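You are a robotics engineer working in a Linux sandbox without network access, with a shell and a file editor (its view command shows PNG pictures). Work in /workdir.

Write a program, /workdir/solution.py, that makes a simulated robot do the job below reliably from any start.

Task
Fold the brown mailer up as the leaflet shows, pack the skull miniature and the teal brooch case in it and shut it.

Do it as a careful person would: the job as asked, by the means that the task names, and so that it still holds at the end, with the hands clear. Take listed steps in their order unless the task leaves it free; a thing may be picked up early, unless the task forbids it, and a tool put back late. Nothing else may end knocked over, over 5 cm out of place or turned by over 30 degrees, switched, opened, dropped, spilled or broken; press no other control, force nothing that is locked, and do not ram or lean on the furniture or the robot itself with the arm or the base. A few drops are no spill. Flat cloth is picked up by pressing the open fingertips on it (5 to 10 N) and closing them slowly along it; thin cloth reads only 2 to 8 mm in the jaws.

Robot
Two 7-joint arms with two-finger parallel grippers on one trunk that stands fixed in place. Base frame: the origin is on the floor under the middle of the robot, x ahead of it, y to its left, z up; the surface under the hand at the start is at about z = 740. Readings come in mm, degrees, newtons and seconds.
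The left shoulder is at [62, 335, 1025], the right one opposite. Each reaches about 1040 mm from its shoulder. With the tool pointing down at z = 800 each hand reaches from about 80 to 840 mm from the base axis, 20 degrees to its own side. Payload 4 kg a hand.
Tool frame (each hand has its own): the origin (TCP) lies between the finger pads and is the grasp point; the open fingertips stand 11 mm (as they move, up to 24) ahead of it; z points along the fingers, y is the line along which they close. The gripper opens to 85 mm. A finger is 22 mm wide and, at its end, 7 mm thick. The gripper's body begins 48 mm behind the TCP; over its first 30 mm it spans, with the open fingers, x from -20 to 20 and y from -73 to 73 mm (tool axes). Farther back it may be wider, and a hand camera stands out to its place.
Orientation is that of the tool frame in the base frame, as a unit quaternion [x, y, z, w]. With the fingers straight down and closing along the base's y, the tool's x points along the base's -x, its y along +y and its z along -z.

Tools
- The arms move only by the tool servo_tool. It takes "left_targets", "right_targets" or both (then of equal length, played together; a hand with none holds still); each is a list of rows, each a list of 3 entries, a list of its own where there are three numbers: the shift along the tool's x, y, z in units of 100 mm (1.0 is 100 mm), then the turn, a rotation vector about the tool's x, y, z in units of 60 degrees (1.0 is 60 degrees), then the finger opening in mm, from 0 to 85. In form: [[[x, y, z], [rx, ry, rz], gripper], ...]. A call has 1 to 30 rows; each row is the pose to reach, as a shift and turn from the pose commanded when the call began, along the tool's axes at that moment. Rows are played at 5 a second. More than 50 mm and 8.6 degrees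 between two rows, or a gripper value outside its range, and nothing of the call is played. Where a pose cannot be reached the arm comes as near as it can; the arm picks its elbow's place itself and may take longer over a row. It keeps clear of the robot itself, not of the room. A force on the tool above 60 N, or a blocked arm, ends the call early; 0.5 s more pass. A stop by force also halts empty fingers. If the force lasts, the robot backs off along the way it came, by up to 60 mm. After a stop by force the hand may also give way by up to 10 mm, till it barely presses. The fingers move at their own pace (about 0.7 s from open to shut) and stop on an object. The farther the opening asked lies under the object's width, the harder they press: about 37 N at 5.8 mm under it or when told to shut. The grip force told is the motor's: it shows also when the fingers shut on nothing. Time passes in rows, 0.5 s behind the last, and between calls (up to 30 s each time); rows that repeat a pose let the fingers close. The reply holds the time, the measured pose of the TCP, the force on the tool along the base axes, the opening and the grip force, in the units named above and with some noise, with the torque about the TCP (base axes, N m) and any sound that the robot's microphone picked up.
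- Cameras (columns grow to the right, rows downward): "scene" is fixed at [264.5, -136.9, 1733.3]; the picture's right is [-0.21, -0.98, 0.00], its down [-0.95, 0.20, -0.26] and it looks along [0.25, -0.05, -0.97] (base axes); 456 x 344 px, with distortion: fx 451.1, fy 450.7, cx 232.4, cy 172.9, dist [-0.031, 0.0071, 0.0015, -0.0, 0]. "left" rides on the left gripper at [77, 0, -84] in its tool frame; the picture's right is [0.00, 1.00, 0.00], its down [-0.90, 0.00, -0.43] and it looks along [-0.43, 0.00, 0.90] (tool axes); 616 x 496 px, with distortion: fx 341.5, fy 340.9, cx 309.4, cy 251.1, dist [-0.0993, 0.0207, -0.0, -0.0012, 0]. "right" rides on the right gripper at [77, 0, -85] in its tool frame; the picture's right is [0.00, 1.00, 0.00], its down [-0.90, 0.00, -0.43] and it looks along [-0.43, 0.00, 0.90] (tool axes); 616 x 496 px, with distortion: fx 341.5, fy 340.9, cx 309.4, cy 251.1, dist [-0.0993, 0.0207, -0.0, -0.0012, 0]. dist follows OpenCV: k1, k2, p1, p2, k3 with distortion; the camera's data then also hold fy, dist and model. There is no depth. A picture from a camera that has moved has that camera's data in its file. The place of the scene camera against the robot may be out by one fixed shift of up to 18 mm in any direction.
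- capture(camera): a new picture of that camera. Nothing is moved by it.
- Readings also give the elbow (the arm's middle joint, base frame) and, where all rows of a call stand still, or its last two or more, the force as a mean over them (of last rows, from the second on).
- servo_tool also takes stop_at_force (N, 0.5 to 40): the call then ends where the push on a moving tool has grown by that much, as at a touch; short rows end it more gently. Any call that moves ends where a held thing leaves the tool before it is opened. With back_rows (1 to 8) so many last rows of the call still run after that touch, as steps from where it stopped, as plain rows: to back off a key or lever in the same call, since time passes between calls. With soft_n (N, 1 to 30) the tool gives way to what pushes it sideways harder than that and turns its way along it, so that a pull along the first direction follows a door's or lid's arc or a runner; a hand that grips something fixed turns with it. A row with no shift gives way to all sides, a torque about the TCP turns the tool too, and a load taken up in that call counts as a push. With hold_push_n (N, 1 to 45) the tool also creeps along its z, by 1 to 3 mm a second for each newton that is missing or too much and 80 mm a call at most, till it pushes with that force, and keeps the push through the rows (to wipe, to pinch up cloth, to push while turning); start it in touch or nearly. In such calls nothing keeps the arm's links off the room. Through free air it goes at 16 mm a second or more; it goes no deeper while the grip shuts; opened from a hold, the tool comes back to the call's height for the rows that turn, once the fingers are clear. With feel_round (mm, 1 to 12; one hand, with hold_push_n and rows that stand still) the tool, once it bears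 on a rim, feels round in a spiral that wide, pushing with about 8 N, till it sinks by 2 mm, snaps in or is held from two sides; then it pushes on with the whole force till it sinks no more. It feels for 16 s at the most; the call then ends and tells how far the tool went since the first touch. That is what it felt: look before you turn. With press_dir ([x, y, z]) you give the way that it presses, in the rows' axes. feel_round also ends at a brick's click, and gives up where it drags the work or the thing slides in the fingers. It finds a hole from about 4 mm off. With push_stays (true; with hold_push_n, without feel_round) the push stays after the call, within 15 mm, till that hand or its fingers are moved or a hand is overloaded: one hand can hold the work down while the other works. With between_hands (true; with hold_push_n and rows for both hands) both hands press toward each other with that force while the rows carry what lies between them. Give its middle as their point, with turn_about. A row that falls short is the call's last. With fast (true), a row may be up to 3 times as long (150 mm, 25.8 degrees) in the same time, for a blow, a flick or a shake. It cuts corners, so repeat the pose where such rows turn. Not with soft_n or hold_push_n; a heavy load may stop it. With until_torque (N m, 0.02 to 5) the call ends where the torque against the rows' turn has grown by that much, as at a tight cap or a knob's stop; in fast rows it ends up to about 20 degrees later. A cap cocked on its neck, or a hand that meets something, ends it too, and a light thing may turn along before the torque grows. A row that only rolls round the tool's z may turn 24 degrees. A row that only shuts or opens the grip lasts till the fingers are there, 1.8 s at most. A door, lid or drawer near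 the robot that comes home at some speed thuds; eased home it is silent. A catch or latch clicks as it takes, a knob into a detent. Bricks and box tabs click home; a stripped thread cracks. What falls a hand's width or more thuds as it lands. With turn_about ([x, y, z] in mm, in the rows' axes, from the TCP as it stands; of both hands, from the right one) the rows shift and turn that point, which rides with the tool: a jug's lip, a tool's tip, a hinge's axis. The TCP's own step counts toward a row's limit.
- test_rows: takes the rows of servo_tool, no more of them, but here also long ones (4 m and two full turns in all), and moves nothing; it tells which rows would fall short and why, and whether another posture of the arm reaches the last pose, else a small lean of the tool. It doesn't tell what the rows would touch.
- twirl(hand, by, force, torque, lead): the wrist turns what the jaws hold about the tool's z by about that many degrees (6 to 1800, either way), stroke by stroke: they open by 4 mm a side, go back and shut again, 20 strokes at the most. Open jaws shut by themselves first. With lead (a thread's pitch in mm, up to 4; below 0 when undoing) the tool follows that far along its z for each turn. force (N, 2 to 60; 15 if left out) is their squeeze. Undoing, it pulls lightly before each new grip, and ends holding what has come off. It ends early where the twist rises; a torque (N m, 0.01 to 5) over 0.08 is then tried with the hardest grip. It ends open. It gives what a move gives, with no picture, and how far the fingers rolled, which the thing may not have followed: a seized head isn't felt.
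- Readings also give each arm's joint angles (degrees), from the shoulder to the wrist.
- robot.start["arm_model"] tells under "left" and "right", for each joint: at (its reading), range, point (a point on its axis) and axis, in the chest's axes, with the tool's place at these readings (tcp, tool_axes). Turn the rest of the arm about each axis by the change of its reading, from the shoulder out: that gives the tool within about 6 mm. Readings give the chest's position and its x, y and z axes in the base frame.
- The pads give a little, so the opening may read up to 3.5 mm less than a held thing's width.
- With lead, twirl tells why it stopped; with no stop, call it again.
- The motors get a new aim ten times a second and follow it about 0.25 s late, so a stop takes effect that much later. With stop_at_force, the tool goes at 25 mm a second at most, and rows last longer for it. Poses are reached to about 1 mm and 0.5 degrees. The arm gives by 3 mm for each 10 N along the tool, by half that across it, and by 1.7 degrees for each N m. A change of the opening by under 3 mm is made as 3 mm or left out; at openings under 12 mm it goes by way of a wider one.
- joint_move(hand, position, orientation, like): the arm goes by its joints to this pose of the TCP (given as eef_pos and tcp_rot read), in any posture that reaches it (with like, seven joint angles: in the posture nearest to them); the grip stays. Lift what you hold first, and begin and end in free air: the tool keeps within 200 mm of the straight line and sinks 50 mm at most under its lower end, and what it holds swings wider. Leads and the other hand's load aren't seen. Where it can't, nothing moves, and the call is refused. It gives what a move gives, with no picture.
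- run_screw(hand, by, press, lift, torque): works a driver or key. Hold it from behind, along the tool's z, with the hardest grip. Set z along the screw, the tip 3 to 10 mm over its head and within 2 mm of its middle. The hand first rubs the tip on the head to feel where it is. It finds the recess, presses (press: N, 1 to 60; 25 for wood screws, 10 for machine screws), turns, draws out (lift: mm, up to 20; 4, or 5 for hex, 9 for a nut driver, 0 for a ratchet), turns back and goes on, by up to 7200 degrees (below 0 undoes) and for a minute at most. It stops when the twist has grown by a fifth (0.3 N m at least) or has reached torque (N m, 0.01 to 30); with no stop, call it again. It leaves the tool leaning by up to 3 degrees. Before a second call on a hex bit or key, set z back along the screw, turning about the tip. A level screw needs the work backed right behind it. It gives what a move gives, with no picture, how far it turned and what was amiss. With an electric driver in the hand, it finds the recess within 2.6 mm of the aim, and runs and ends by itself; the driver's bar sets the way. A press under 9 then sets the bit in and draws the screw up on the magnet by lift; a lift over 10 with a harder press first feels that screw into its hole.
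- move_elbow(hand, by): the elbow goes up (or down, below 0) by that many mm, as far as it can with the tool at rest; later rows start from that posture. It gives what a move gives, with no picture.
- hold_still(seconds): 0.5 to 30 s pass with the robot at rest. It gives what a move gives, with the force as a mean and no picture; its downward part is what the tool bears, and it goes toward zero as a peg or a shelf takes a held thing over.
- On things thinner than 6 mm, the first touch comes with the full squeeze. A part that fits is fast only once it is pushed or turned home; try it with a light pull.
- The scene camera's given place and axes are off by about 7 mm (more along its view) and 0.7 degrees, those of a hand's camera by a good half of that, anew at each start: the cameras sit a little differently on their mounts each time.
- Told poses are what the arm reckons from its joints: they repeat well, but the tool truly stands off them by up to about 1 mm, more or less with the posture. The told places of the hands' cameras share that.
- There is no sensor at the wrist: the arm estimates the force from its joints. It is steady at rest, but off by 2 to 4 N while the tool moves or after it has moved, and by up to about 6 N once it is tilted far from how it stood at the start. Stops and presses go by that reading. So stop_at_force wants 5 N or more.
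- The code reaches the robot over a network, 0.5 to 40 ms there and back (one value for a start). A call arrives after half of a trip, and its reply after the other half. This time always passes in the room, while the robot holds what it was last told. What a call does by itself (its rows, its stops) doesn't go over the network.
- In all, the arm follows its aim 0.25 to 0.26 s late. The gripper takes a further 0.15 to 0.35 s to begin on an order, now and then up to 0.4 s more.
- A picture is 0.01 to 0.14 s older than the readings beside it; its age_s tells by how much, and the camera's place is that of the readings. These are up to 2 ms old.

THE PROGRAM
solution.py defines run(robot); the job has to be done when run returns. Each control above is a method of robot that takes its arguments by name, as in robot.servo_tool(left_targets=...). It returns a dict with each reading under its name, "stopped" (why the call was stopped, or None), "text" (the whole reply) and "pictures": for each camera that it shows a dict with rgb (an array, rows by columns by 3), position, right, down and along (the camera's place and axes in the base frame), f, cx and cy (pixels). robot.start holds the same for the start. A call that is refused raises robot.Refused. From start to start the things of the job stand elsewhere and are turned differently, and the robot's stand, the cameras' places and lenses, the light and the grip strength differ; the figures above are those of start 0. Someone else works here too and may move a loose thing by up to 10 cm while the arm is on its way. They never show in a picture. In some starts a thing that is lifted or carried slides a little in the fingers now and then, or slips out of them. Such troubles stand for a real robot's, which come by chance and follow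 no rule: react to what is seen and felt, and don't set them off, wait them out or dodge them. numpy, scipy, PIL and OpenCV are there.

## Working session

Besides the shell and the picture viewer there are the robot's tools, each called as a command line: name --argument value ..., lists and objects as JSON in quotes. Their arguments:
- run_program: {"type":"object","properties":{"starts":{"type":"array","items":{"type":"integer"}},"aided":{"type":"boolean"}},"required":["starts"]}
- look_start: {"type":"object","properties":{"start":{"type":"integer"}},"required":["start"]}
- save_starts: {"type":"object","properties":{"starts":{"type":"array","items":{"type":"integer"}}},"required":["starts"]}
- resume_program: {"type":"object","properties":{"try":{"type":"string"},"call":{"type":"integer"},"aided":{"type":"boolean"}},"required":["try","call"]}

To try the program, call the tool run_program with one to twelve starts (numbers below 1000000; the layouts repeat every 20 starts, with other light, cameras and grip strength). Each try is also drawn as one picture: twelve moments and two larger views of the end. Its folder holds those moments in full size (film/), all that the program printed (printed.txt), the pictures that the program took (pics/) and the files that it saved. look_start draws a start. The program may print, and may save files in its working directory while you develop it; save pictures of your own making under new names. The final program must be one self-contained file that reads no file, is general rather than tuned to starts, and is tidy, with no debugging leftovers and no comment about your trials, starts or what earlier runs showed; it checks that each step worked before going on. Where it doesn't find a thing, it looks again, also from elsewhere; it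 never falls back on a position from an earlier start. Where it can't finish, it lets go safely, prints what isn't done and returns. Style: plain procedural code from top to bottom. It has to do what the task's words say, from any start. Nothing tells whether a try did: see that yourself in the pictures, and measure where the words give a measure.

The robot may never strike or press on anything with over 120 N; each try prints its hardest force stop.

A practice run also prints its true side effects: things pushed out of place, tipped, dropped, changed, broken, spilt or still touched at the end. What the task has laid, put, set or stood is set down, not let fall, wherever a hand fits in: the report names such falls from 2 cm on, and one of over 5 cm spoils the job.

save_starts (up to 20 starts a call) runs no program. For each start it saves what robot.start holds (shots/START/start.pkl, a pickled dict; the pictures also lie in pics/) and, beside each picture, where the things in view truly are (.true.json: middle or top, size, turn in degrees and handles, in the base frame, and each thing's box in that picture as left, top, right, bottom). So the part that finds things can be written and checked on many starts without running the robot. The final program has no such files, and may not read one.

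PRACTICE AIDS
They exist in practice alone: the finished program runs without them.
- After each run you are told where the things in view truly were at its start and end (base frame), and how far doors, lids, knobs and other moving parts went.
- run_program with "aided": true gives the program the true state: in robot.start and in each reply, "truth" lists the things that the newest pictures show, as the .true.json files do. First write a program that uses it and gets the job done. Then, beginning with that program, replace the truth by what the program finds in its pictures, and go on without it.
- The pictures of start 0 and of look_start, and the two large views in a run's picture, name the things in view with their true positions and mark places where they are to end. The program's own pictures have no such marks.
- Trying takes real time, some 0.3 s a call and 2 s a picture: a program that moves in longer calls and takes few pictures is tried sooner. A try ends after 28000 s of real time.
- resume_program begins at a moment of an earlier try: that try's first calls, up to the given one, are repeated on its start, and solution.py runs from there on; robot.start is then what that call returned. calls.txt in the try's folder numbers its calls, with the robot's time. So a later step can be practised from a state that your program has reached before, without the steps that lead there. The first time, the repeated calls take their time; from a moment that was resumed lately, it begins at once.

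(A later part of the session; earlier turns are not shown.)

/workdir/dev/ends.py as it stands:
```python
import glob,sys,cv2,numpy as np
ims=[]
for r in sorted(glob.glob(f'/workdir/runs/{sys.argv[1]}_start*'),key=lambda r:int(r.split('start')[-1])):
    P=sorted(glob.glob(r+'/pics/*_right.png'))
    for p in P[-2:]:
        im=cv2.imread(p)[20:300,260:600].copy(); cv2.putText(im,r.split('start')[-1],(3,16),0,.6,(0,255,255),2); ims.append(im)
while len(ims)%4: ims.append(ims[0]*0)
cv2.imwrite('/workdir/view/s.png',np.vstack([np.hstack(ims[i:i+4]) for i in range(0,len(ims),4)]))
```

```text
truly, parts that move: brown mailer right front ear turns from 90 (shut) to 0 (open) degrees: -0 at the start, -56.4 to 172 on the way, 89.4 at the end; brown mailer right inner wall turns from 90 (shut) to 0 (open) degrees: -0 at the start, -0 to 109.3 on the way, 89.5 at the end; brown mailer right wall top turns from 90 (shut) to 0 (open) degrees: -0 at the start, -0.4 to 98.8 on the way, 89.8 at the end; brown mailer right outer wall turns from 90 (shut) to 0 (open) degrees: -0 at the start, -0 to 90.4 on the way, 89.5 at the end; brown mailer left wall top turns from 90 (shut) to 0 (open) degrees: -0 at the start, -0 to 99 on the way, 94.3 at the end; brown mailer left inner wall turns from 90 (shut) to 0 (open) degrees: -0 at the start, -0 to 108 on the way, 85 at the end; brown mailer left front ear turns from 90 (shut) to 0 (open) degrees: -0 at the start, -67.5 to 172 on the way, 89.4 at the end; brown mailer left outer wall turns from 90 (shut) to 0 (open) degrees: -0 at the start, -0 to 90.1 on the way, 89.5 at the end
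The skull miniature slipped from the fingers.
Once more: pack the skull miniature.
The mailer is folded, packed and shut.

start 64414: the program ran to its end; ended at 675 s after 355 calls; force stops 0; side effects: none; picture: runs/090_start64414/film.png
truly, at the start (base frame, mm): brown mailer middle [579.0, -43.0, 741.0], turned -56.0 degrees; skull miniature middle [511.0, -284.0, 748.0], turned 176.0 degrees; brown mailer inside top [583.0, -41.0, 743.0], turned -56.0 degrees; teal brooch case middle [633.0, -298.0, 748.0], turned 124.0 degrees; brown mailer left wall top middle [498.0, 77.0, 741.0], turned to -0.0 degrees (shut 90.0, open 0.0); brown mailer left inner wall middle [481.0, 103.0, 741.0], turned to -0.0 degrees (shut 90.0, open 0.0); brown mailer left front ear middle [456.0, -3.0, 741.0], turned to -0.0 degrees (shut 90.0, open 0.0); brown mailer left outer wall middle [516.0, 50.0, 741.0], turned to -0.0 degrees (shut 90.0, open 0.0); brown mailer left back ear middle [588.0, 86.0, 741.0], turned to 0.0 degrees (shut 90.0, open 0.0); brown mailer front wall middle [513.0, -88.0, 741.0], turned to 0.0 degrees (shut 90.0, open 0.0); brown mailer back wall middle [646.0, 2.0, 741.0], turned to -0.0 degrees (shut 90.0, open 0.0); brown mailer left lid wing middle [660.0, 123.0, 741.0], turned to 0.0 degrees (shut 90.0, open 0.0); press platen middle [598.0, 255.0, 761.0], turned 0.0 degrees; brown mailer right front ear middle [571.0, -172.0, 741.0], turned to -0.0 degrees (shut 90.0, open 0.0); brown mailer lid middle [711.0, 46.0, 741.0], turned to -0.0 degrees (shut 90.0, open 0.0); brown mailer right outer wall middle [642.0, -137.0, 741.0], turned to -0.0 degrees (shut 90.0, open 0.0)
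truly, at the end (base frame, mm): brown mailer left wall top middle [520.0, 48.0, 799.0], turned to 93.4 degrees (shut 90.0, open 0.0); brown mailer right wall top middle [512.0, -112.0, 800.0], turned to 90.0 degrees (shut 90.0, open 0.0); brown mailer left lid wing middle [520.0, 37.0, 776.0], turned to 97.9 degrees (shut 90.0, open 0.0); brown mailer right lid wing middle [514.0, -99.0, 777.0], turned to 103.3 degrees (shut 90.0, open 0.0); brown mailer left outer wall middle [520.0, 52.0, 771.0], turned to 89.5 degrees (shut 90.0, open 0.0); brown mailer right outer wall middle [512.0, -115.0, 771.0], turned to 89.5 degrees (shut 90.0, open 0.0); brown mailer left inner wall middle [520.0, 45.0, 771.0], turned to 85.9 degrees (shut 90.0, open 0.0); brown mailer right inner wall middle [512.0, -108.0, 771.0], turned to 89.2 degrees (shut 90.0, open 0.0); brown mailer left front ear middle [490.0, 50.0, 769.0], turned to 89.4 degrees (shut 90.0, open 0.0); brown mailer lid middle [516.0, -32.0, 797.0], turned to 91.4 degrees (shut 90.0, open 0.0); brown mailer back wall middle [567.0, -34.0, 771.0], turned to 91.2 degrees (shut 90.0, open 0.0); brown mailer tuck flap middle [467.0, -29.0, 769.0], turned to 88.2 degrees (shut 90.0, open 0.0); brown mailer front wall middle [464.0, -29.0, 770.0], turned to 89.2 degrees (shut 90.0, open 0.0); press platen middle [598.0, 255.0, 761.0], turned 0.0 degrees; leaflet middle [802.0, -425.0, 873.0], turned -90.0 degrees; yellow painting block middle [500.0, 440.0, 749.0], turned -90.0 degrees
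truly, parts that move: brown mailer left wall top turns from 90 (shut) to 0 (open) degrees: -0 at the start, -0 to 99.2 on the way, 93.4 at the end; brown mailer left inner wall turns from 90 (shut) to 0 (open) degrees: -0 at the start, -0 to 109.7 on the way, 85.9 at the end; brown mailer left front ear turns from 90 (shut) to 0 (open) degrees: -0 at the start, -66.8 to 171.8 on the way, 89.4 at the end; brown mailer left outer wall turns from 90 (shut) to 0 (open) degrees: -0 at the start, -0 to 90.4 on the way, 89.5 at the end; brown mailer left back ear turns from 90 (shut) to 0 (open) degrees: 0 at the start, -78.8 to 161.6 on the way, 89.5 at the end; brown mailer front wall turns from 90 (shut) to 0 (open) degrees: 0 at the start, 0 to 157.5 on the way, 89.2 at the end; brown mailer back wall turns from 90 (shut) to 0 (open) degrees: -0 at the start, -0 to 164.7 on the way, 91.2 at the end; brown mailer left lid wing turns from 90 (shut) to 0 (open) degrees: 0 at the start, 0 to 172 on the way, 97.9 at the end
The mailer is folded, packed and shut.

start 65501: the program ran to its end; ended at 672 s after 339 calls; force stops 0; side effects: none; picture: runs/090_start65501/film.png
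truly, at the start (base frame, mm): brown mailer middle [624.0, -6.0, 741.0], turned -90.0 degrees; skull miniature middle [576.0, -276.0, 748.0], turned 144.0 degrees; brown mailer inside top [628.0, -6.0, 743.0], turned -90.0 degrees; teal brooch case middle [537.0, -388.0, 748.0], turned -15.0 degrees; brown mailer left front ear middle [546.0, 97.0, 741.0], turned to -0.0 degrees (shut 90.0, open 0.0); brown mailer left outer wall middle [625.0, 106.0, 741.0], turned to -0.0 degrees (shut 90.0, open 0.0); brown mailer left wall top middle [626.0, 139.0, 741.0], turned to -0.0 degrees (shut 90.0, open 0.0); brown mailer left inner wall middle [626.0, 170.0, 741.0], turned to -0.0 degrees (shut 90.0, open 0.0); brown mailer front wall middle [544.0, -5.0, 741.0], turned to 0.0 degrees (shut 90.0, open 0.0); brown mailer left back ear middle [704.0, 96.0, 741.0], turned to 0.0 degrees (shut 90.0, open 0.0); leaflet middle [789.0, -353.0, 873.0], turned -88.0 degrees; press platen middle [598.0, 305.0, 761.0], turned 0.0 degrees; brown mailer back wall middle [705.0, -7.0, 741.0], turned to -0.0 degrees (shut 90.0, open 0.0); brown mailer right inner wall middle [623.0, -182.0, 741.0], turned to -0.0 degrees (shut 90.0, open 0.0); brown mailer right front ear middle [544.0, -108.0, 741.0], turned to -0.0 degrees (shut 90.0, open 0.0); brown mailer right wall top middle [623.0, -151.0, 741.0], turned to -0.0 degrees (shut 90.0, open 0.0)
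truly, at the end (base frame, mm): brown mailer middle [514.0, 16.0, 741.0], turned -91.0 degrees; brown mailer left wall top middle [515.0, 96.0, 799.0], turned to 93.7 degrees (shut 90.0, open 0.0); brown mailer right wall top middle [513.0, -65.0, 800.0], turned to 90.2 degrees (shut 90.0, open 0.0); brown mailer left lid wing middle [516.0, 84.0, 776.0], turned to 98.4 degrees (shut 90.0, open 0.0); brown mailer left outer wall middle [515.0, 99.0, 771.0], turned to 89.5 degrees (shut 90.0, open 0.0); brown mailer right lid wing middle [514.0, -52.0, 777.0], turned to 103.3 degrees (shut 90.0, open 0.0); brown mailer right outer wall middle [513.0, -68.0, 771.0], turned to 89.5 degrees (shut 90.0, open 0.0); brown mailer left inner wall middle [515.0, 92.0, 771.0], turned to 85.6 degrees (shut 90.0, open 0.0); brown mailer right inner wall middle [513.0, -61.0, 771.0], turned to 89.1 degrees (shut 90.0, open 0.0); brown mailer lid middle [514.0, 16.0, 797.0], turned to 91.5 degrees (shut 90.0, open 0.0); brown mailer back wall middle [565.0, 15.0, 771.0], turned to 91.2 degrees (shut 90.0, open 0.0); brown mailer tuck flap middle [465.0, 16.0, 769.0], turned to 88.1 degrees (shut 90.0, open 0.0); brown mailer front wall middle [462.0, 16.0, 770.0], turned to 89.2 degrees (shut 90.0, open 0.0); press platen middle [598.0, 305.0, 761.0], turned 0.0 degrees; leaflet middle [798.0, -356.0, 873.0], turned -91.0 degrees; yellow painting block middle [500.0, 490.0, 749.0], turned -90.0 degrees
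truly, parts that move: brown mailer left front ear turns from 90 (shut) to 0 (open) degrees: -0 at the start, -65.1 to 172 on the way, 89.4 at the end; brown mailer left outer wall turns from 90 (shut) to 0 (open) degrees: -0 at the start, -0 to 90.3 on the way, 89.5 at the end; brown mailer left wall top turns from 90 (shut) to 0 (open) degrees: -0 at the start, -0 to 99.2 on the way, 93.7 at the end; brown mailer left inner wall turns from 90 (shut) to 0 (open) degrees: -0 at the start, -0 to 109.2 on the way, 85.6 at the end; brown mailer front wall turns from 90 (shut) to 0 (open) degrees: 0 at the start, 0 to 157 on the way, 89.2 at the end; brown mailer left back ear turns from 90 (shut) to 0 (open) degrees: 0 at the start, -78.8 to 162.9 on the way, 89.5 at the end; brown mailer back wall turns from 90 (shut) to 0 (open) degrees: -0 at the start, -0 to 164.9 on the way, 91.2 at the end; brown mailer right inner wall turns from 90 (shut) to 0 (open) degrees: -0 at the start, -0 to 109.3 on the way, 89.1 at the end
The skull miniature slipped from the fingers.
Once more: pack the skull miniature.
The mailer is folded, packed and shut.

start 66605: the program ran to its end; ended at 646 s after 341 calls; force stops 0; side effects: none; picture: runs/090_start66605/film.png
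truly, at the start (base frame, mm): brown mailer middle [527.0, 42.0, 741.0], turned -57.0 degrees; skull miniature middle [568.0, -224.0, 748.0], turned -106.0 degrees; brown mailer inside top [531.0, 45.0, 743.0], turned -57.0 degrees; teal brooch case middle [479.0, -192.0, 748.0], turned 63.0 degrees; brown mailer right front ear middle [517.0, -87.0, 741.0], turned to -0.0 degrees (shut 90.0, open 0.0); brown mailer right inner wall middle [624.0, -105.0, 741.0], turned to -0.0 degrees (shut 90.0, open 0.0); brown mailer right wall top middle [607.0, -79.0, 741.0], turned to -0.0 degrees (shut 90.0, open 0.0); brown mailer right outer wall middle [589.0, -52.0, 741.0], turned to -0.0 degrees (shut 90.0, open 0.0); leaflet middle [759.0, -313.0, 873.0], turned -99.0 degrees; brown mailer left wall top middle [448.0, 164.0, 741.0], turned to -0.0 degrees (shut 90.0, open 0.0); brown mailer left outer wall middle [466.0, 137.0, 741.0], turned to -0.0 degrees (shut 90.0, open 0.0); brown mailer left inner wall middle [431.0, 190.0, 741.0], turned to -0.0 degrees (shut 90.0, open 0.0); brown mailer front wall middle [460.0, -1.0, 741.0], turned to 0.0 degrees (shut 90.0, open 0.0); brown mailer left front ear middle [405.0, 85.0, 741.0], turned to -0.0 degrees (shut 90.0, open 0.0); brown mailer left back ear middle [538.0, 171.0, 741.0], turned to 0.0 degrees (shut 90.0, open 0.0); brown mailer right back ear middle [650.0, 0.0, 741.0], turned to 0.0 degrees (shut 90.0, open 0.0)
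truly, at the end (base frame, mm): brown mailer right wall top middle [508.0, -11.0, 800.0], turned to 89.5 degrees (shut 90.0, open 0.0); brown mailer left wall top middle [513.0, 149.0, 799.0], turned to 91.9 degrees (shut 90.0, open 0.0); brown mailer right lid wing middle [509.0, 2.0, 777.0], turned to 103.3 degrees (shut 90.0, open 0.0); brown mailer left lid wing middle [513.0, 138.0, 776.0], turned to 98.1 degrees (shut 90.0, open 0.0); brown mailer right outer wall middle [508.0, -15.0, 771.0], turned to 89.5 degrees (shut 90.0, open 0.0); brown mailer left outer wall middle [513.0, 152.0, 771.0], turned to 89.5 degrees (shut 90.0, open 0.0); brown mailer right inner wall middle [508.0, -7.0, 771.0], turned to 89.8 degrees (shut 90.0, open 0.0); brown mailer left inner wall middle [512.0, 145.0, 771.0], turned to 87.4 degrees (shut 90.0, open 0.0); brown mailer lid middle [511.0, 69.0, 797.0], turned to 91.4 degrees (shut 90.0, open 0.0); brown mailer back wall middle [561.0, 67.0, 771.0], turned to 91.2 degrees (shut 90.0, open 0.0); brown mailer tuck flap middle [461.0, 70.0, 769.0], turned to 88.1 degrees (shut 90.0, open 0.0); brown mailer front wall middle [458.0, 70.0, 770.0], turned to 89.2 degrees (shut 90.0, open 0.0); press platen middle [598.0, 355.0, 761.0], turned 0.0 degrees; leaflet middle [759.0, -313.0, 873.0], turned -99.0 degrees; yellow painting block middle [500.0, 540.0, 749.0], turned -90.0 degrees
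truly, parts that move: brown mailer right front ear turns from 90 (shut) to 0 (open) degrees: -0 at the start, -56.6 to 172 on the way, 89.4 at the end; brown mailer right inner wall turns from 90 (shut) to 0 (open) degrees: -0 at the start, -0 to 110 on the way, 89.8 at the end; brown mailer right wall top turns from 90 (shut) to 0 (open) degrees: -0 at the start, -0.6 to 99 on the way, 89.5 at the end; brown mailer right outer wall turns from 90 (shut) to 0 (open) degrees: -0 at the start, -0 to 90.4 on the way, 89.5 at the end; brown mailer left wall top turns from 90 (shut) to 0 (open) degrees: -0 at the start, -0 to 99.3 on the way, 91.9 at the end; brown mailer left outer wall turns from 90 (shut) to 0 (open) degrees: -0 at the start, -0 to 90.3 on the way, 89.5 at the end; brown mailer left inner wall turns from 90 (shut) to 0 (open) degrees: -0 at the start, -0 to 109.5 on the way, 87.4 at the end; brown mailer front wall turns from 90 (shut) to 0 (open) degrees: 0 at the start, 0 to 157.9 on the way, 89.2 at the end
The mailer is folded, packed and shut.

start 67716: the program ran to its end; ended at 628 s after 329 calls; force stops 0; side effects: none; picture: runs/090_start67716/film.png
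truly, at the start (base frame, mm): brown mailer middle [546.0, -17.0, 741.0], turned -106.0 degrees; skull miniature middle [556.0, -278.0, 748.0], turned -129.0 degrees; brown mailer inside top [549.0, -18.0, 743.0], turned -106.0 degrees; teal brooch case middle [574.0, -388.0, 748.0], turned 111.0 degrees; brown mailer left front ear middle [497.0, 103.0, 741.0], turned to -0.0 degrees (shut 90.0, open 0.0); brown mailer front wall middle [468.0, 5.0, 741.0], turned to 0.0 degrees (shut 90.0, open 0.0); leaflet middle [780.0, -429.0, 873.0], turned -90.0 degrees; brown mailer left outer wall middle [576.0, 91.0, 741.0], turned to -0.0 degrees (shut 90.0, open 0.0); brown mailer left wall top middle [585.0, 122.0, 741.0], turned to -0.0 degrees (shut 90.0, open 0.0); brown mailer right front ear middle [442.0, -94.0, 741.0], turned to -0.0 degrees (shut 90.0, open 0.0); brown mailer left inner wall middle [594.0, 152.0, 741.0], turned to -0.0 degrees (shut 90.0, open 0.0); brown mailer right inner wall middle [497.0, -187.0, 741.0], turned to -0.0 degrees (shut 90.0, open 0.0); brown mailer left back ear middle [650.0, 60.0, 741.0], turned to 0.0 degrees (shut 90.0, open 0.0); brown mailer back wall middle [623.0, -39.0, 741.0], turned to -0.0 degrees (shut 90.0, open 0.0); brown mailer right outer wall middle [515.0, -126.0, 741.0], turned to -0.0 degrees (shut 90.0, open 0.0); brown mailer right wall top middle [506.0, -157.0, 741.0], turned to -0.0 degrees (shut 90.0, open 0.0)
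truly, at the end (base frame, mm): brown mailer left wall top middle [510.0, 53.0, 799.0], turned to 93.4 degrees (shut 90.0, open 0.0); brown mailer right wall top middle [506.0, -108.0, 799.0], turned to 91.3 degrees (shut 90.0, open 0.0); brown mailer left lid wing middle [511.0, 41.0, 776.0], turned to 98.1 degrees (shut 90.0, open 0.0); brown mailer left outer wall middle [510.0, 56.0, 771.0], turned to 89.5 degrees (shut 90.0, open 0.0); brown mailer right lid wing middle [508.0, -95.0, 777.0], turned to 103.3 degrees (shut 90.0, open 0.0); brown mailer left inner wall middle [510.0, 49.0, 771.0], turned to 85.8 degrees (shut 90.0, open 0.0); brown mailer right outer wall middle [506.0, -111.0, 771.0], turned to 89.5 degrees (shut 90.0, open 0.0); brown mailer right inner wall middle [506.0, -104.0, 771.0], turned to 88.0 degrees (shut 90.0, open 0.0); brown mailer left front ear middle [481.0, 53.0, 769.0], turned to 89.4 degrees (shut 90.0, open 0.0); brown mailer lid middle [508.0, -28.0, 797.0], turned to 91.5 degrees (shut 90.0, open 0.0); brown mailer back wall middle [559.0, -29.0, 771.0], turned to 91.1 degrees (shut 90.0, open 0.0); brown mailer tuck flap middle [459.0, -26.0, 769.0], turned to 88.0 degrees (shut 90.0, open 0.0); brown mailer front wall middle [456.0, -26.0, 770.0], turned to 89.3 degrees (shut 90.0, open 0.0); press platen middle [598.0, 255.0, 761.0], turned 0.0 degrees; leaflet middle [780.0, -429.0, 873.0], turned -90.0 degrees; yellow painting block middle [500.0, 440.0, 749.0], turned -90.0 degrees
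truly, parts that move: brown mailer left front ear turns from 90 (shut) to 0 (open) degrees: -0 at the start, -66 to 171 on the way, 89.4 at the end; brown mailer front wall turns from 90 (shut) to 0 (open) degrees: 0 at the start, 0 to 157.3 on the way, 89.3 at the end; brown mailer left outer wall turns from 90 (shut) to 0 (open) degrees: -0 at the start, -0 to 90.4 on the way, 89.5 at the end; brown mailer left wall top turns from 90 (shut) to 0 (open) degrees: -0 at the start, -0 to 99.2 on the way, 93.4 at the end; brown mailer right front ear turns from 90 (shut) to 0 (open) degrees: -0 at the start, -55.4 to 172 on the way, 89.4 at the end; brown mailer left inner wall turns from 90 (shut) to 0 (open) degrees: -0 at the start, -0 to 109 on the way, 85.8 at the end; brown mailer right inner wall turns from 90 (shut) to 0 (open) degrees: -0 at the start, -0 to 108.9 on the way, 88 at the end; brown mailer left back ear turns from 90 (shut) to 0 (open) degrees: 0 at the start, -78.8 to 164.1 on the way, 89.5 at the end
The mailer is folded, packed and shut.

start 68803: the program ran to its end; ended at 673 s after 339 calls; force stops 0; side effects: none; picture: runs/090_start68803/film.png
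truly, at the start (base frame, mm): brown mailer middle [565.0, 19.0, 741.0], turned -81.0 degrees; skull miniature middle [563.0, -308.0, 748.0], turned -136.0 degrees; brown mailer inside top [569.0, 20.0, 743.0], turned -81.0 degrees; teal brooch case middle [471.0, -172.0, 748.0], turned 39.0 degrees; leaflet middle [740.0, -367.0, 873.0], turned -90.0 degrees; brown mailer left outer wall middle [548.0, 131.0, 741.0], turned to -0.0 degrees (shut 90.0, open 0.0); brown mailer left wall top middle [543.0, 163.0, 741.0], turned to -0.0 degrees (shut 90.0, open 0.0); brown mailer left front ear middle [471.0, 108.0, 741.0], turned to -0.0 degrees (shut 90.0, open 0.0); brown mailer left inner wall middle [538.0, 194.0, 741.0], turned to -0.0 degrees (shut 90.0, open 0.0); brown mailer left back ear middle [627.0, 133.0, 741.0], turned to 0.0 degrees (shut 90.0, open 0.0); brown mailer right inner wall middle [592.0, -155.0, 741.0], turned to -0.0 degrees (shut 90.0, open 0.0); brown mailer front wall middle [486.0, 7.0, 741.0], turned to 0.0 degrees (shut 90.0, open 0.0); brown mailer back wall middle [645.0, 32.0, 741.0], turned to -0.0 degrees (shut 90.0, open 0.0); brown mailer right wall top middle [587.0, -124.0, 741.0], turned to -0.0 degrees (shut 90.0, open 0.0); press platen middle [598.0, 305.0, 761.0], turned 0.0 degrees; brown mailer left lid wing middle [709.0, 136.0, 741.0], turned to 0.0 degrees (shut 90.0, open 0.0)
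truly, at the end (base frame, mm): brown mailer left wall top middle [514.0, 94.0, 799.0], turned to 91.5 degrees (shut 90.0, open 0.0); brown mailer right wall top middle [509.0, -67.0, 799.0], turned to 94.2 degrees (shut 90.0, open 0.0); brown mailer left lid wing middle [514.0, 82.0, 777.0], turned to 99.3 degrees (shut 90.0, open 0.0); brown mailer right lid wing middle [510.0, -54.0, 777.0], turned to 103.3 degrees (shut 90.0, open 0.0); brown mailer left outer wall middle [514.0, 97.0, 771.0], turned to 89.5 degrees (shut 90.0, open 0.0); brown mailer right outer wall middle [509.0, -70.0, 771.0], turned to 89.5 degrees (shut 90.0, open 0.0); brown mailer left inner wall middle [514.0, 90.0, 771.0], turned to 87.8 degrees (shut 90.0, open 0.0); brown mailer right inner wall middle [509.0, -63.0, 771.0], turned to 85.1 degrees (shut 90.0, open 0.0); brown mailer lid middle [512.0, 14.0, 798.0], turned to 90.8 degrees (shut 90.0, open 0.0); brown mailer back wall middle [562.0, 12.0, 771.0], turned to 91.3 degrees (shut 90.0, open 0.0); brown mailer tuck flap middle [463.0, 15.0, 770.0], turned to 88.8 degrees (shut 90.0, open 0.0); brown mailer front wall middle [460.0, 15.0, 770.0], turned to 89.1 degrees (shut 90.0, open 0.0); press platen middle [598.0, 305.0, 761.0], turned 0.0 degrees; leaflet middle [740.0, -367.0, 873.0], turned -90.0 degrees; yellow painting block middle [500.0, 490.0, 749.0], turned -90.0 degrees
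truly, parts that move: brown mailer left outer wall turns from 90 (shut) to 0 (open) degrees: -0 at the start, -0 to 90.4 on the way, 89.5 at the end; brown mailer left wall top turns from 90 (shut) to 0 (open) degrees: -0 at the start, -0 to 99.1 on the way, 91.5 at the end; brown mailer left front ear turns from 90 (shut) to 0 (open) degrees: -0 at the start, -65.1 to 170.4 on the way, 89.4 at the end; brown mailer left inner wall turns from 90 (shut) to 0 (open) degrees: -0 at the start, -0 to 109 on the way, 87.8 at the end; brown mailer left back ear turns from 90 (shut) to 0 (open) degrees: 0 at the start, -78.8 to 163.3 on the way, 89.5 at the end; brown mailer right inner wall turns from 90 (shut) to 0 (open) degrees: -0 at the start, -0 to 110 on the way, 85.1 at the end; brown mailer front wall turns from 90 (shut) to 0 (open) degrees: 0 at the start, 0 to 157 on the way, 89.1 at the end; brown mailer back wall turns from 90 (shut) to 0 (open) degrees: -0 at the start, -0 to 165.1 on the way, 91.3 at the end
Once more: pack the teal brooch case.
The mailer is folded, packed and shut.

start 69910: the program ran to its end; ended at 654 s after 325 calls; force stops 0; side effects: none; picture: runs/090_start69910/film.png
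truly, at the start (base frame, mm): brown mailer middle [625.0, 102.0, 741.0], turned -50.0 degrees; skull miniature middle [593.0, -342.0, 748.0], turned 26.0 degrees; brown mailer inside top [628.0, 105.0, 743.0], turned -50.0 degrees; teal brooch case middle [493.0, -152.0, 748.0], turned -137.0 degrees; brown mailer left front ear middle [499.0, 131.0, 741.0], turned to -0.0 degrees (shut 90.0, open 0.0); brown mailer front wall middle [563.0, 51.0, 741.0], turned to 0.0 degrees (shut 90.0, open 0.0); brown mailer left outer wall middle [553.0, 189.0, 741.0], turned to -0.0 degrees (shut 90.0, open 0.0); brown mailer left wall top middle [533.0, 214.0, 741.0], turned to -0.0 degrees (shut 90.0, open 0.0); brown mailer left inner wall middle [513.0, 238.0, 741.0], turned to -0.0 degrees (shut 90.0, open 0.0); brown mailer right front ear middle [630.0, -27.0, 741.0], turned to -0.0 degrees (shut 90.0, open 0.0); leaflet middle [802.0, -330.0, 873.0], turned -90.0 degrees; brown mailer left back ear middle [621.0, 231.0, 741.0], turned to 0.0 degrees (shut 90.0, open 0.0); brown mailer back wall middle [687.0, 154.0, 741.0], turned to -0.0 degrees (shut 90.0, open 0.0); brown mailer right wall top middle [718.0, -9.0, 741.0], turned to -0.0 degrees (shut 90.0, open 0.0); brown mailer right inner wall middle [738.0, -34.0, 741.0], turned to -0.0 degrees (shut 90.0, open 0.0); brown mailer right outer wall middle [697.0, 15.0, 741.0], turned to -0.0 degrees (shut 90.0, open 0.0)
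truly, at the end (base frame, mm): brown mailer middle [512.0, 66.0, 741.0], turned -91.0 degrees; brown mailer right wall top middle [511.0, -14.0, 799.0], turned to 90.8 degrees (shut 90.0, open 0.0); brown mailer left wall top middle [513.0, 146.0, 799.0], turned to 91.6 degrees (shut 90.0, open 0.0); brown mailer left lid wing middle [514.0, 135.0, 777.0], turned to 97.6 degrees (shut 90.0, open 0.0); brown mailer right lid wing middle [512.0, -1.0, 777.0], turned to 103.3 degrees (shut 90.0, open 0.0); brown mailer right outer wall middle [511.0, -18.0, 771.0], turned to 89.5 degrees (shut 90.0, open 0.0); brown mailer left outer wall middle [513.0, 149.0, 771.0], turned to 89.5 degrees (shut 90.0, open 0.0); brown mailer right inner wall middle [511.0, -11.0, 771.0], turned to 88.4 degrees (shut 90.0, open 0.0); brown mailer left inner wall middle [513.0, 142.0, 771.0], turned to 87.7 degrees (shut 90.0, open 0.0); brown mailer left front ear middle [484.0, 146.0, 769.0], turned to 89.4 degrees (shut 90.0, open 0.0); brown mailer lid middle [512.0, 66.0, 797.0], turned to 91.1 degrees (shut 90.0, open 0.0); brown mailer back wall middle [563.0, 65.0, 771.0], turned to 91.2 degrees (shut 90.0, open 0.0); brown mailer tuck flap middle [463.0, 66.0, 770.0], turned to 88.4 degrees (shut 90.0, open 0.0); brown mailer front wall middle [460.0, 66.0, 770.0], turned to 89.2 degrees (shut 90.0, open 0.0); press platen middle [600.0, 366.0, 761.0], turned -2.0 degrees; leaflet middle [802.0, -330.0, 873.0], turned -90.0 degrees
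truly, parts that move: brown mailer left front ear turns from 90 (shut) to 0 (open) degrees: -0 at the start, -68.4 to 171.8 on the way, 89.4 at the end; brown mailer front wall turns from 90 (shut) to 0 (open) degrees: 0 at the start, 0 to 158 on the way, 89.2 at the end; brown mailer left outer wall turns from 90 (shut) to 0 (open) degrees: -0 at the start, -0 to 90.3 on the way, 89.5 at the end; brown mailer left wall top turns from 90 (shut) to 0 (open) degrees: -0 at the start, -0 to 99.3 on the way, 91.6 at the end; brown mailer left inner wall turns from 90 (shut) to 0 (open) degrees: -0 at the start, -0 to 110 on the way, 87.7 at the end; brown mailer right front ear turns from 90 (shut) to 0 (open) degrees: -0 at the start, -57 to 172 on the way, 89.4 at the end; brown mailer left back ear turns from 90 (shut) to 0 (open) degrees: 0 at the start, -78.8 to 164 on the way, 89.5 at the end; brown mailer back wall turns from 90 (shut) to 0 (open) degrees: -0 at the start, -0 to 163.8 on the way, 91.2 at the end
The mailer is folded, packed and shut.

start 71018: the program ran to its end; ended at 621 s after 312 calls; force stops 0; side effects: none; picture: runs/090_start71018/film.png
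truly, at the start (base frame, mm): brown mailer middle [589.0, 18.0, 741.0], turned -86.0 degrees; skull miniature middle [520.0, -220.0, 748.0], turned -165.0 degrees; brown mailer inside top [593.0, 19.0, 743.0], turned -86.0 degrees; teal brooch case middle [613.0, -260.0, 748.0], turned 87.0 degrees; brown mailer left front ear middle [504.0, 116.0, 741.0], turned to -0.0 degrees (shut 90.0, open 0.0); brown mailer left wall top middle [581.0, 163.0, 741.0], turned to -0.0 degrees (shut 90.0, open 0.0); brown mailer left inner wall middle [579.0, 194.0, 741.0], turned to -0.0 degrees (shut 90.0, open 0.0); brown mailer left outer wall middle [583.0, 131.0, 741.0], turned to -0.0 degrees (shut 90.0, open 0.0); brown mailer right inner wall middle [600.0, -158.0, 741.0], turned to -0.0 degrees (shut 90.0, open 0.0); brown mailer right front ear middle [517.0, -89.0, 741.0], turned to -0.0 degrees (shut 90.0, open 0.0); brown mailer right wall top middle [598.0, -126.0, 741.0], turned to -0.0 degrees (shut 90.0, open 0.0); brown mailer left back ear middle [662.0, 125.0, 741.0], turned to 0.0 degrees (shut 90.0, open 0.0); brown mailer front wall middle [509.0, 13.0, 741.0], turned to 0.0 degrees (shut 90.0, open 0.0); brown mailer right outer wall middle [596.0, -94.0, 741.0], turned to -0.0 degrees (shut 90.0, open 0.0); press platen middle [598.0, 355.0, 761.0], turned 0.0 degrees; brown mailer back wall middle [670.0, 23.0, 741.0], turned to -0.0 degrees (shut 90.0, open 0.0)
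truly, at the end (base frame, mm): brown mailer left wall top middle [512.0, 151.0, 799.0], turned to 92.2 degrees (shut 90.0, open 0.0); brown mailer right wall top middle [507.0, -9.0, 799.0], turned to 91.8 degrees (shut 90.0, open 0.0); brown mailer left lid wing middle [513.0, 139.0, 776.0], turned to 99.3 degrees (shut 90.0, open 0.0); brown mailer left outer wall middle [512.0, 154.0, 771.0], turned to 89.5 degrees (shut 90.0, open 0.0); brown mailer right lid wing middle [509.0, 4.0, 777.0], turned to 103.3 degrees (shut 90.0, open 0.0); brown mailer right outer wall middle [507.0, -13.0, 771.0], turned to 89.5 degrees (shut 90.0, open 0.0); brown mailer left inner wall middle [512.0, 147.0, 771.0], turned to 87.1 degrees (shut 90.0, open 0.0); brown mailer right inner wall middle [507.0, -6.0, 771.0], turned to 87.5 degrees (shut 90.0, open 0.0); brown mailer left front ear middle [483.0, 152.0, 769.0], turned to 89.4 degrees (shut 90.0, open 0.0); brown mailer lid middle [510.0, 71.0, 797.0], turned to 91.4 degrees (shut 90.0, open 0.0); brown mailer back wall middle [561.0, 69.0, 771.0], turned to 91.2 degrees (shut 90.0, open 0.0); brown mailer tuck flap middle [461.0, 72.0, 769.0], turned to 88.1 degrees (shut 90.0, open 0.0); brown mailer front wall middle [458.0, 72.0, 770.0], turned to 89.2 degrees (shut 90.0, open 0.0); press platen middle [598.0, 355.0, 761.0], turned 0.0 degrees; yellow painting block middle [500.0, 540.0, 749.0], turned -90.0 degrees; leaflet middle [802.0, -325.0, 873.0], turned -90.0 degrees
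truly, parts that move: brown mailer left front ear turns from 90 (shut) to 0 (open) degrees: -0 at the start, -67.2 to 168.3 on the way, 89.4 at the end; brown mailer left wall top turns from 90 (shut) to 0 (open) degrees: -0 at the start, -0 to 99.1 on the way, 92.2 at the end; brown mailer left inner wall turns from 90 (shut) to 0 (open) degrees: -0 at the start, -0 to 109.1 on the way, 87.1 at the end; brown mailer left outer wall turns from 90 (shut) to 0 (open) degrees: -0 at the start, -0 to 90.1 on the way, 89.5 at the end; brown mailer right inner wall turns from 90 (shut) to 0 (open) degrees: -0 at the start, -0 to 108.6 on the way, 87.5 at the end; brown mailer right front ear turns from 90 (shut) to 0 (open) degrees: -0 at the start, -56.2 to 172 on the way, 89.4 at the end; brown mailer right wall top turns from 90 (shut) to 0 (open) degrees: -0 at the start, -0.5 to 98.8 on the way, 91.8 at the end; brown mailer left back ear turns from 90 (shut) to 0 (open) degrees: 0 at the start, -77.3 to 166.3 on the way, 89.5 at the end
The mailer is folded, packed and shut.

start 72100: the program ran to its end; ended at 652 s after 331 calls; force stops 0; side effects: none; picture: runs/090_start72100/film.png
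truly, at the start (base frame, mm): brown mailer middle [529.0, -17.0, 741.0], turned -72.0 degrees; skull miniature middle [589.0, -281.0, 748.0], turned -102.0 degrees; brown mailer inside top [533.0, -16.0, 743.0], turned -72.0 degrees; teal brooch case middle [492.0, -378.0, 748.0], turned -57.0 degrees; brown mailer left front ear middle [422.0, 56.0, 741.0], turned to -0.0 degrees (shut 90.0, open 0.0); brown mailer front wall middle [453.0, -42.0, 741.0], turned to 0.0 degrees (shut 90.0, open 0.0); brown mailer left outer wall middle [494.0, 90.0, 741.0], turned to -0.0 degrees (shut 90.0, open 0.0); leaflet middle [758.0, -356.0, 873.0], turned -90.0 degrees; brown mailer left wall top middle [484.0, 121.0, 741.0], turned to -0.0 degrees (shut 90.0, open 0.0); brown mailer left inner wall middle [475.0, 151.0, 741.0], turned to -0.0 degrees (shut 90.0, open 0.0); brown mailer right front ear middle [486.0, -139.0, 741.0], turned to -0.0 degrees (shut 90.0, open 0.0); brown mailer right inner wall middle [584.0, -185.0, 741.0], turned to -0.0 degrees (shut 90.0, open 0.0); brown mailer left back ear middle [573.0, 105.0, 741.0], turned to 0.0 degrees (shut 90.0, open 0.0); brown mailer back wall middle [606.0, 8.0, 741.0], turned to -0.0 degrees (shut 90.0, open 0.0); brown mailer right wall top middle [574.0, -155.0, 741.0], turned to -0.0 degrees (shut 90.0, open 0.0); brown mailer right outer wall middle [564.0, -124.0, 741.0], turned to -0.0 degrees (shut 90.0, open 0.0)
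truly, at the end (base frame, mm): brown mailer left wall top middle [514.0, 100.0, 799.0], turned to 93.6 degrees (shut 90.0, open 0.0); brown mailer right wall top middle [512.0, -61.0, 800.0], turned to 89.6 degrees (shut 90.0, open 0.0); brown mailer left lid wing middle [515.0, 88.0, 776.0], turned to 99.3 degrees (shut 90.0, open 0.0); brown mailer left outer wall middle [514.0, 103.0, 771.0], turned to 89.5 degrees (shut 90.0, open 0.0); brown mailer right lid wing middle [514.0, -48.0, 777.0], turned to 103.3 degrees (shut 90.0, open 0.0); brown mailer right outer wall middle [512.0, -64.0, 771.0], turned to 89.5 degrees (shut 90.0, open 0.0); brown mailer left inner wall middle [514.0, 96.0, 771.0], turned to 85.7 degrees (shut 90.0, open 0.0); brown mailer right inner wall middle [513.0, -57.0, 771.0], turned to 89.7 degrees (shut 90.0, open 0.0); brown mailer right front ear middle [483.0, -61.0, 769.0], turned to 89.4 degrees (shut 90.0, open 0.0); brown mailer lid middle [514.0, 19.0, 797.0], turned to 91.5 degrees (shut 90.0, open 0.0); brown mailer back wall middle [564.0, 19.0, 771.0], turned to 91.2 degrees (shut 90.0, open 0.0); brown mailer tuck flap middle [464.0, 20.0, 769.0], turned to 88.1 degrees (shut 90.0, open 0.0); brown mailer front wall middle [461.0, 20.0, 770.0], turned to 89.3 degrees (shut 90.0, open 0.0); press platen middle [598.0, 305.0, 761.0], turned 0.0 degrees; leaflet middle [758.0, -356.0, 873.0], turned -90.0 degrees; yellow painting block middle [500.0, 490.0, 749.0], turned -90.0 degrees
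truly, parts that move: brown mailer left front ear turns from 90 (shut) to 0 (open) degrees: -0 at the start, -66.6 to 171.3 on the way, 89.4 at the end; brown mailer front wall turns from 90 (shut) to 0 (open) degrees: 0 at the start, 0 to 157.5 on the way, 89.3 at the end; brown mailer left outer wall turns from 90 (shut) to 0 (open) degrees: -0 at the start, -0 to 90.3 on the way, 89.5 at the end; brown mailer left wall top turns from 90 (shut) to 0 (open) degrees: -0 at the start, -0 to 99.2 on the way, 93.6 at the end; brown mailer left inner wall turns from 90 (shut) to 0 (open) degrees: -0 at the start, -0 to 109.4 on the way, 85.7 at the end; brown mailer right front ear turns from 90 (shut) to 0 (open) degrees: -0 at the start, -55.4 to 171.5 on the way, 89.4 at the end; brown mailer right inner wall turns from 90 (shut) to 0 (open) degrees: -0 at the start, -0 to 109.8 on the way, 89.7 at the end; brown mailer left back ear turns from 90 (shut) to 0 (open) degrees: 0 at the start, -78.8 to 163.4 on the way, 89.5 at the end
The mailer is folded, packed and shut.

start 73213: the program ran to its end; ended at 601 s after 305 calls; force stops 0; side effects: none; picture: runs/090_start73213/film.png
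truly, at the start (base frame, mm): brown mailer middle [561.0, 29.0, 741.0], turned -60.0 degrees; skull miniature middle [514.0, -322.0, 748.0], turned -105.0 degrees; brown mailer inside top [565.0, 31.0, 743.0], turned -60.0 degrees; teal brooch case middle [615.0, -260.0, 748.0], turned 86.0 degrees; brown mailer left outer wall middle [504.0, 126.0, 741.0], turned to -0.0 degrees (shut 90.0, open 0.0); brown mailer left back ear middle [578.0, 157.0, 741.0], turned to 0.0 degrees (shut 90.0, open 0.0); brown mailer left wall top middle [488.0, 154.0, 741.0], turned to -0.0 degrees (shut 90.0, open 0.0); brown mailer back wall middle [631.0, 70.0, 741.0], turned to -0.0 degrees (shut 90.0, open 0.0); brown mailer left front ear middle [441.0, 77.0, 741.0], turned to -0.0 degrees (shut 90.0, open 0.0); brown mailer front wall middle [492.0, -12.0, 741.0], turned to 0.0 degrees (shut 90.0, open 0.0); brown mailer left inner wall middle [472.0, 181.0, 741.0], turned to -0.0 degrees (shut 90.0, open 0.0); brown mailer left lid wing middle [652.0, 190.0, 741.0], turned to 0.0 degrees (shut 90.0, open 0.0); brown mailer lid middle [699.0, 110.0, 741.0], turned to -0.0 degrees (shut 90.0, open 0.0); brown mailer right outer wall middle [618.0, -68.0, 741.0], turned to -0.0 degrees (shut 90.0, open 0.0); brown mailer right back ear middle [681.0, -19.0, 741.0], turned to 0.0 degrees (shut 90.0, open 0.0); brown mailer right front ear middle [545.0, -99.0, 741.0], turned to -0.0 degrees (shut 90.0, open 0.0)
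truly, at the end (base frame, mm): brown mailer left wall top middle [514.0, 149.0, 799.0], turned to 93.9 degrees (shut 90.0, open 0.0); brown mailer right wall top middle [517.0, -12.0, 799.0], turned to 92.9 degrees (shut 90.0, open 0.0); brown mailer left lid wing middle [515.0, 138.0, 776.0], turned to 97.9 degrees (shut 90.0, open 0.0); brown mailer right lid wing middle [518.0, 2.0, 777.0], turned to 103.3 degrees (shut 90.0, open 0.0); brown mailer right outer wall middle [517.0, -15.0, 771.0], turned to 89.5 degrees (shut 90.0, open 0.0); brown mailer left outer wall middle [514.0, 152.0, 771.0], turned to 89.5 degrees (shut 90.0, open 0.0); brown mailer right inner wall middle [517.0, -8.0, 771.0], turned to 86.4 degrees (shut 90.0, open 0.0); brown mailer left inner wall middle [514.0, 145.0, 771.0], turned to 85.4 degrees (shut 90.0, open 0.0); brown mailer left front ear middle [484.0, 148.0, 769.0], turned to 89.4 degrees (shut 90.0, open 0.0); brown mailer lid middle [516.0, 69.0, 797.0], turned to 91.4 degrees (shut 90.0, open 0.0); brown mailer back wall middle [566.0, 70.0, 771.0], turned to 91.2 degrees (shut 90.0, open 0.0); brown mailer tuck flap middle [467.0, 68.0, 770.0], turned to 88.2 degrees (shut 90.0, open 0.0); brown mailer front wall middle [464.0, 67.0, 770.0], turned to 89.2 degrees (shut 90.0, open 0.0); press platen middle [598.0, 355.0, 761.0], turned 0.0 degrees; leaflet middle [802.0, -325.0, 873.0], turned -90.0 degrees; yellow painting block middle [500.0, 540.0, 749.0], turned -90.0 degrees
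truly, parts that move: brown mailer left outer wall turns from 90 (shut) to 0 (open) degrees: -0 at the start, -0 to 90.3 on the way, 89.5 at the end; brown mailer left back ear turns from 90 (shut) to 0 (open) degrees: 0 at the start, -78.8 to 168.5 on the way, 89.5 at the end; brown mailer left wall top turns from 90 (shut) to 0 (open) degrees: -0 at the start, -0 to 99.3 on the way, 93.9 at the end; brown mailer back wall turns from 90 (shut) to 0 (open) degrees: -0 at the start, -0 to 164.7 on the way, 91.2 at the end; brown mailer left front ear turns from 90 (shut) to 0 (open) degrees: -0 at the start, -66.7 to 167.6 on the way, 89.4 at the end; brown mailer front wall turns from 90 (shut) to 0 (open) degrees: 0 at the start, 0 to 157.5 on the way, 89.2 at the end; brown mailer left inner wall turns from 90 (shut) to 0 (open) degrees: -0 at the start, -0 to 109.9 on the way, 85.4 at the end; brown mailer left lid wing turns from 90 (shut) to 0 (open) degrees: 0 at the start, 0 to 172 on the way, 97.9 at the end
The mailer is folded, packed and shut.
```

```bash
cd /workdir && python dev/ends.py 090
```

```text
(no output)
```

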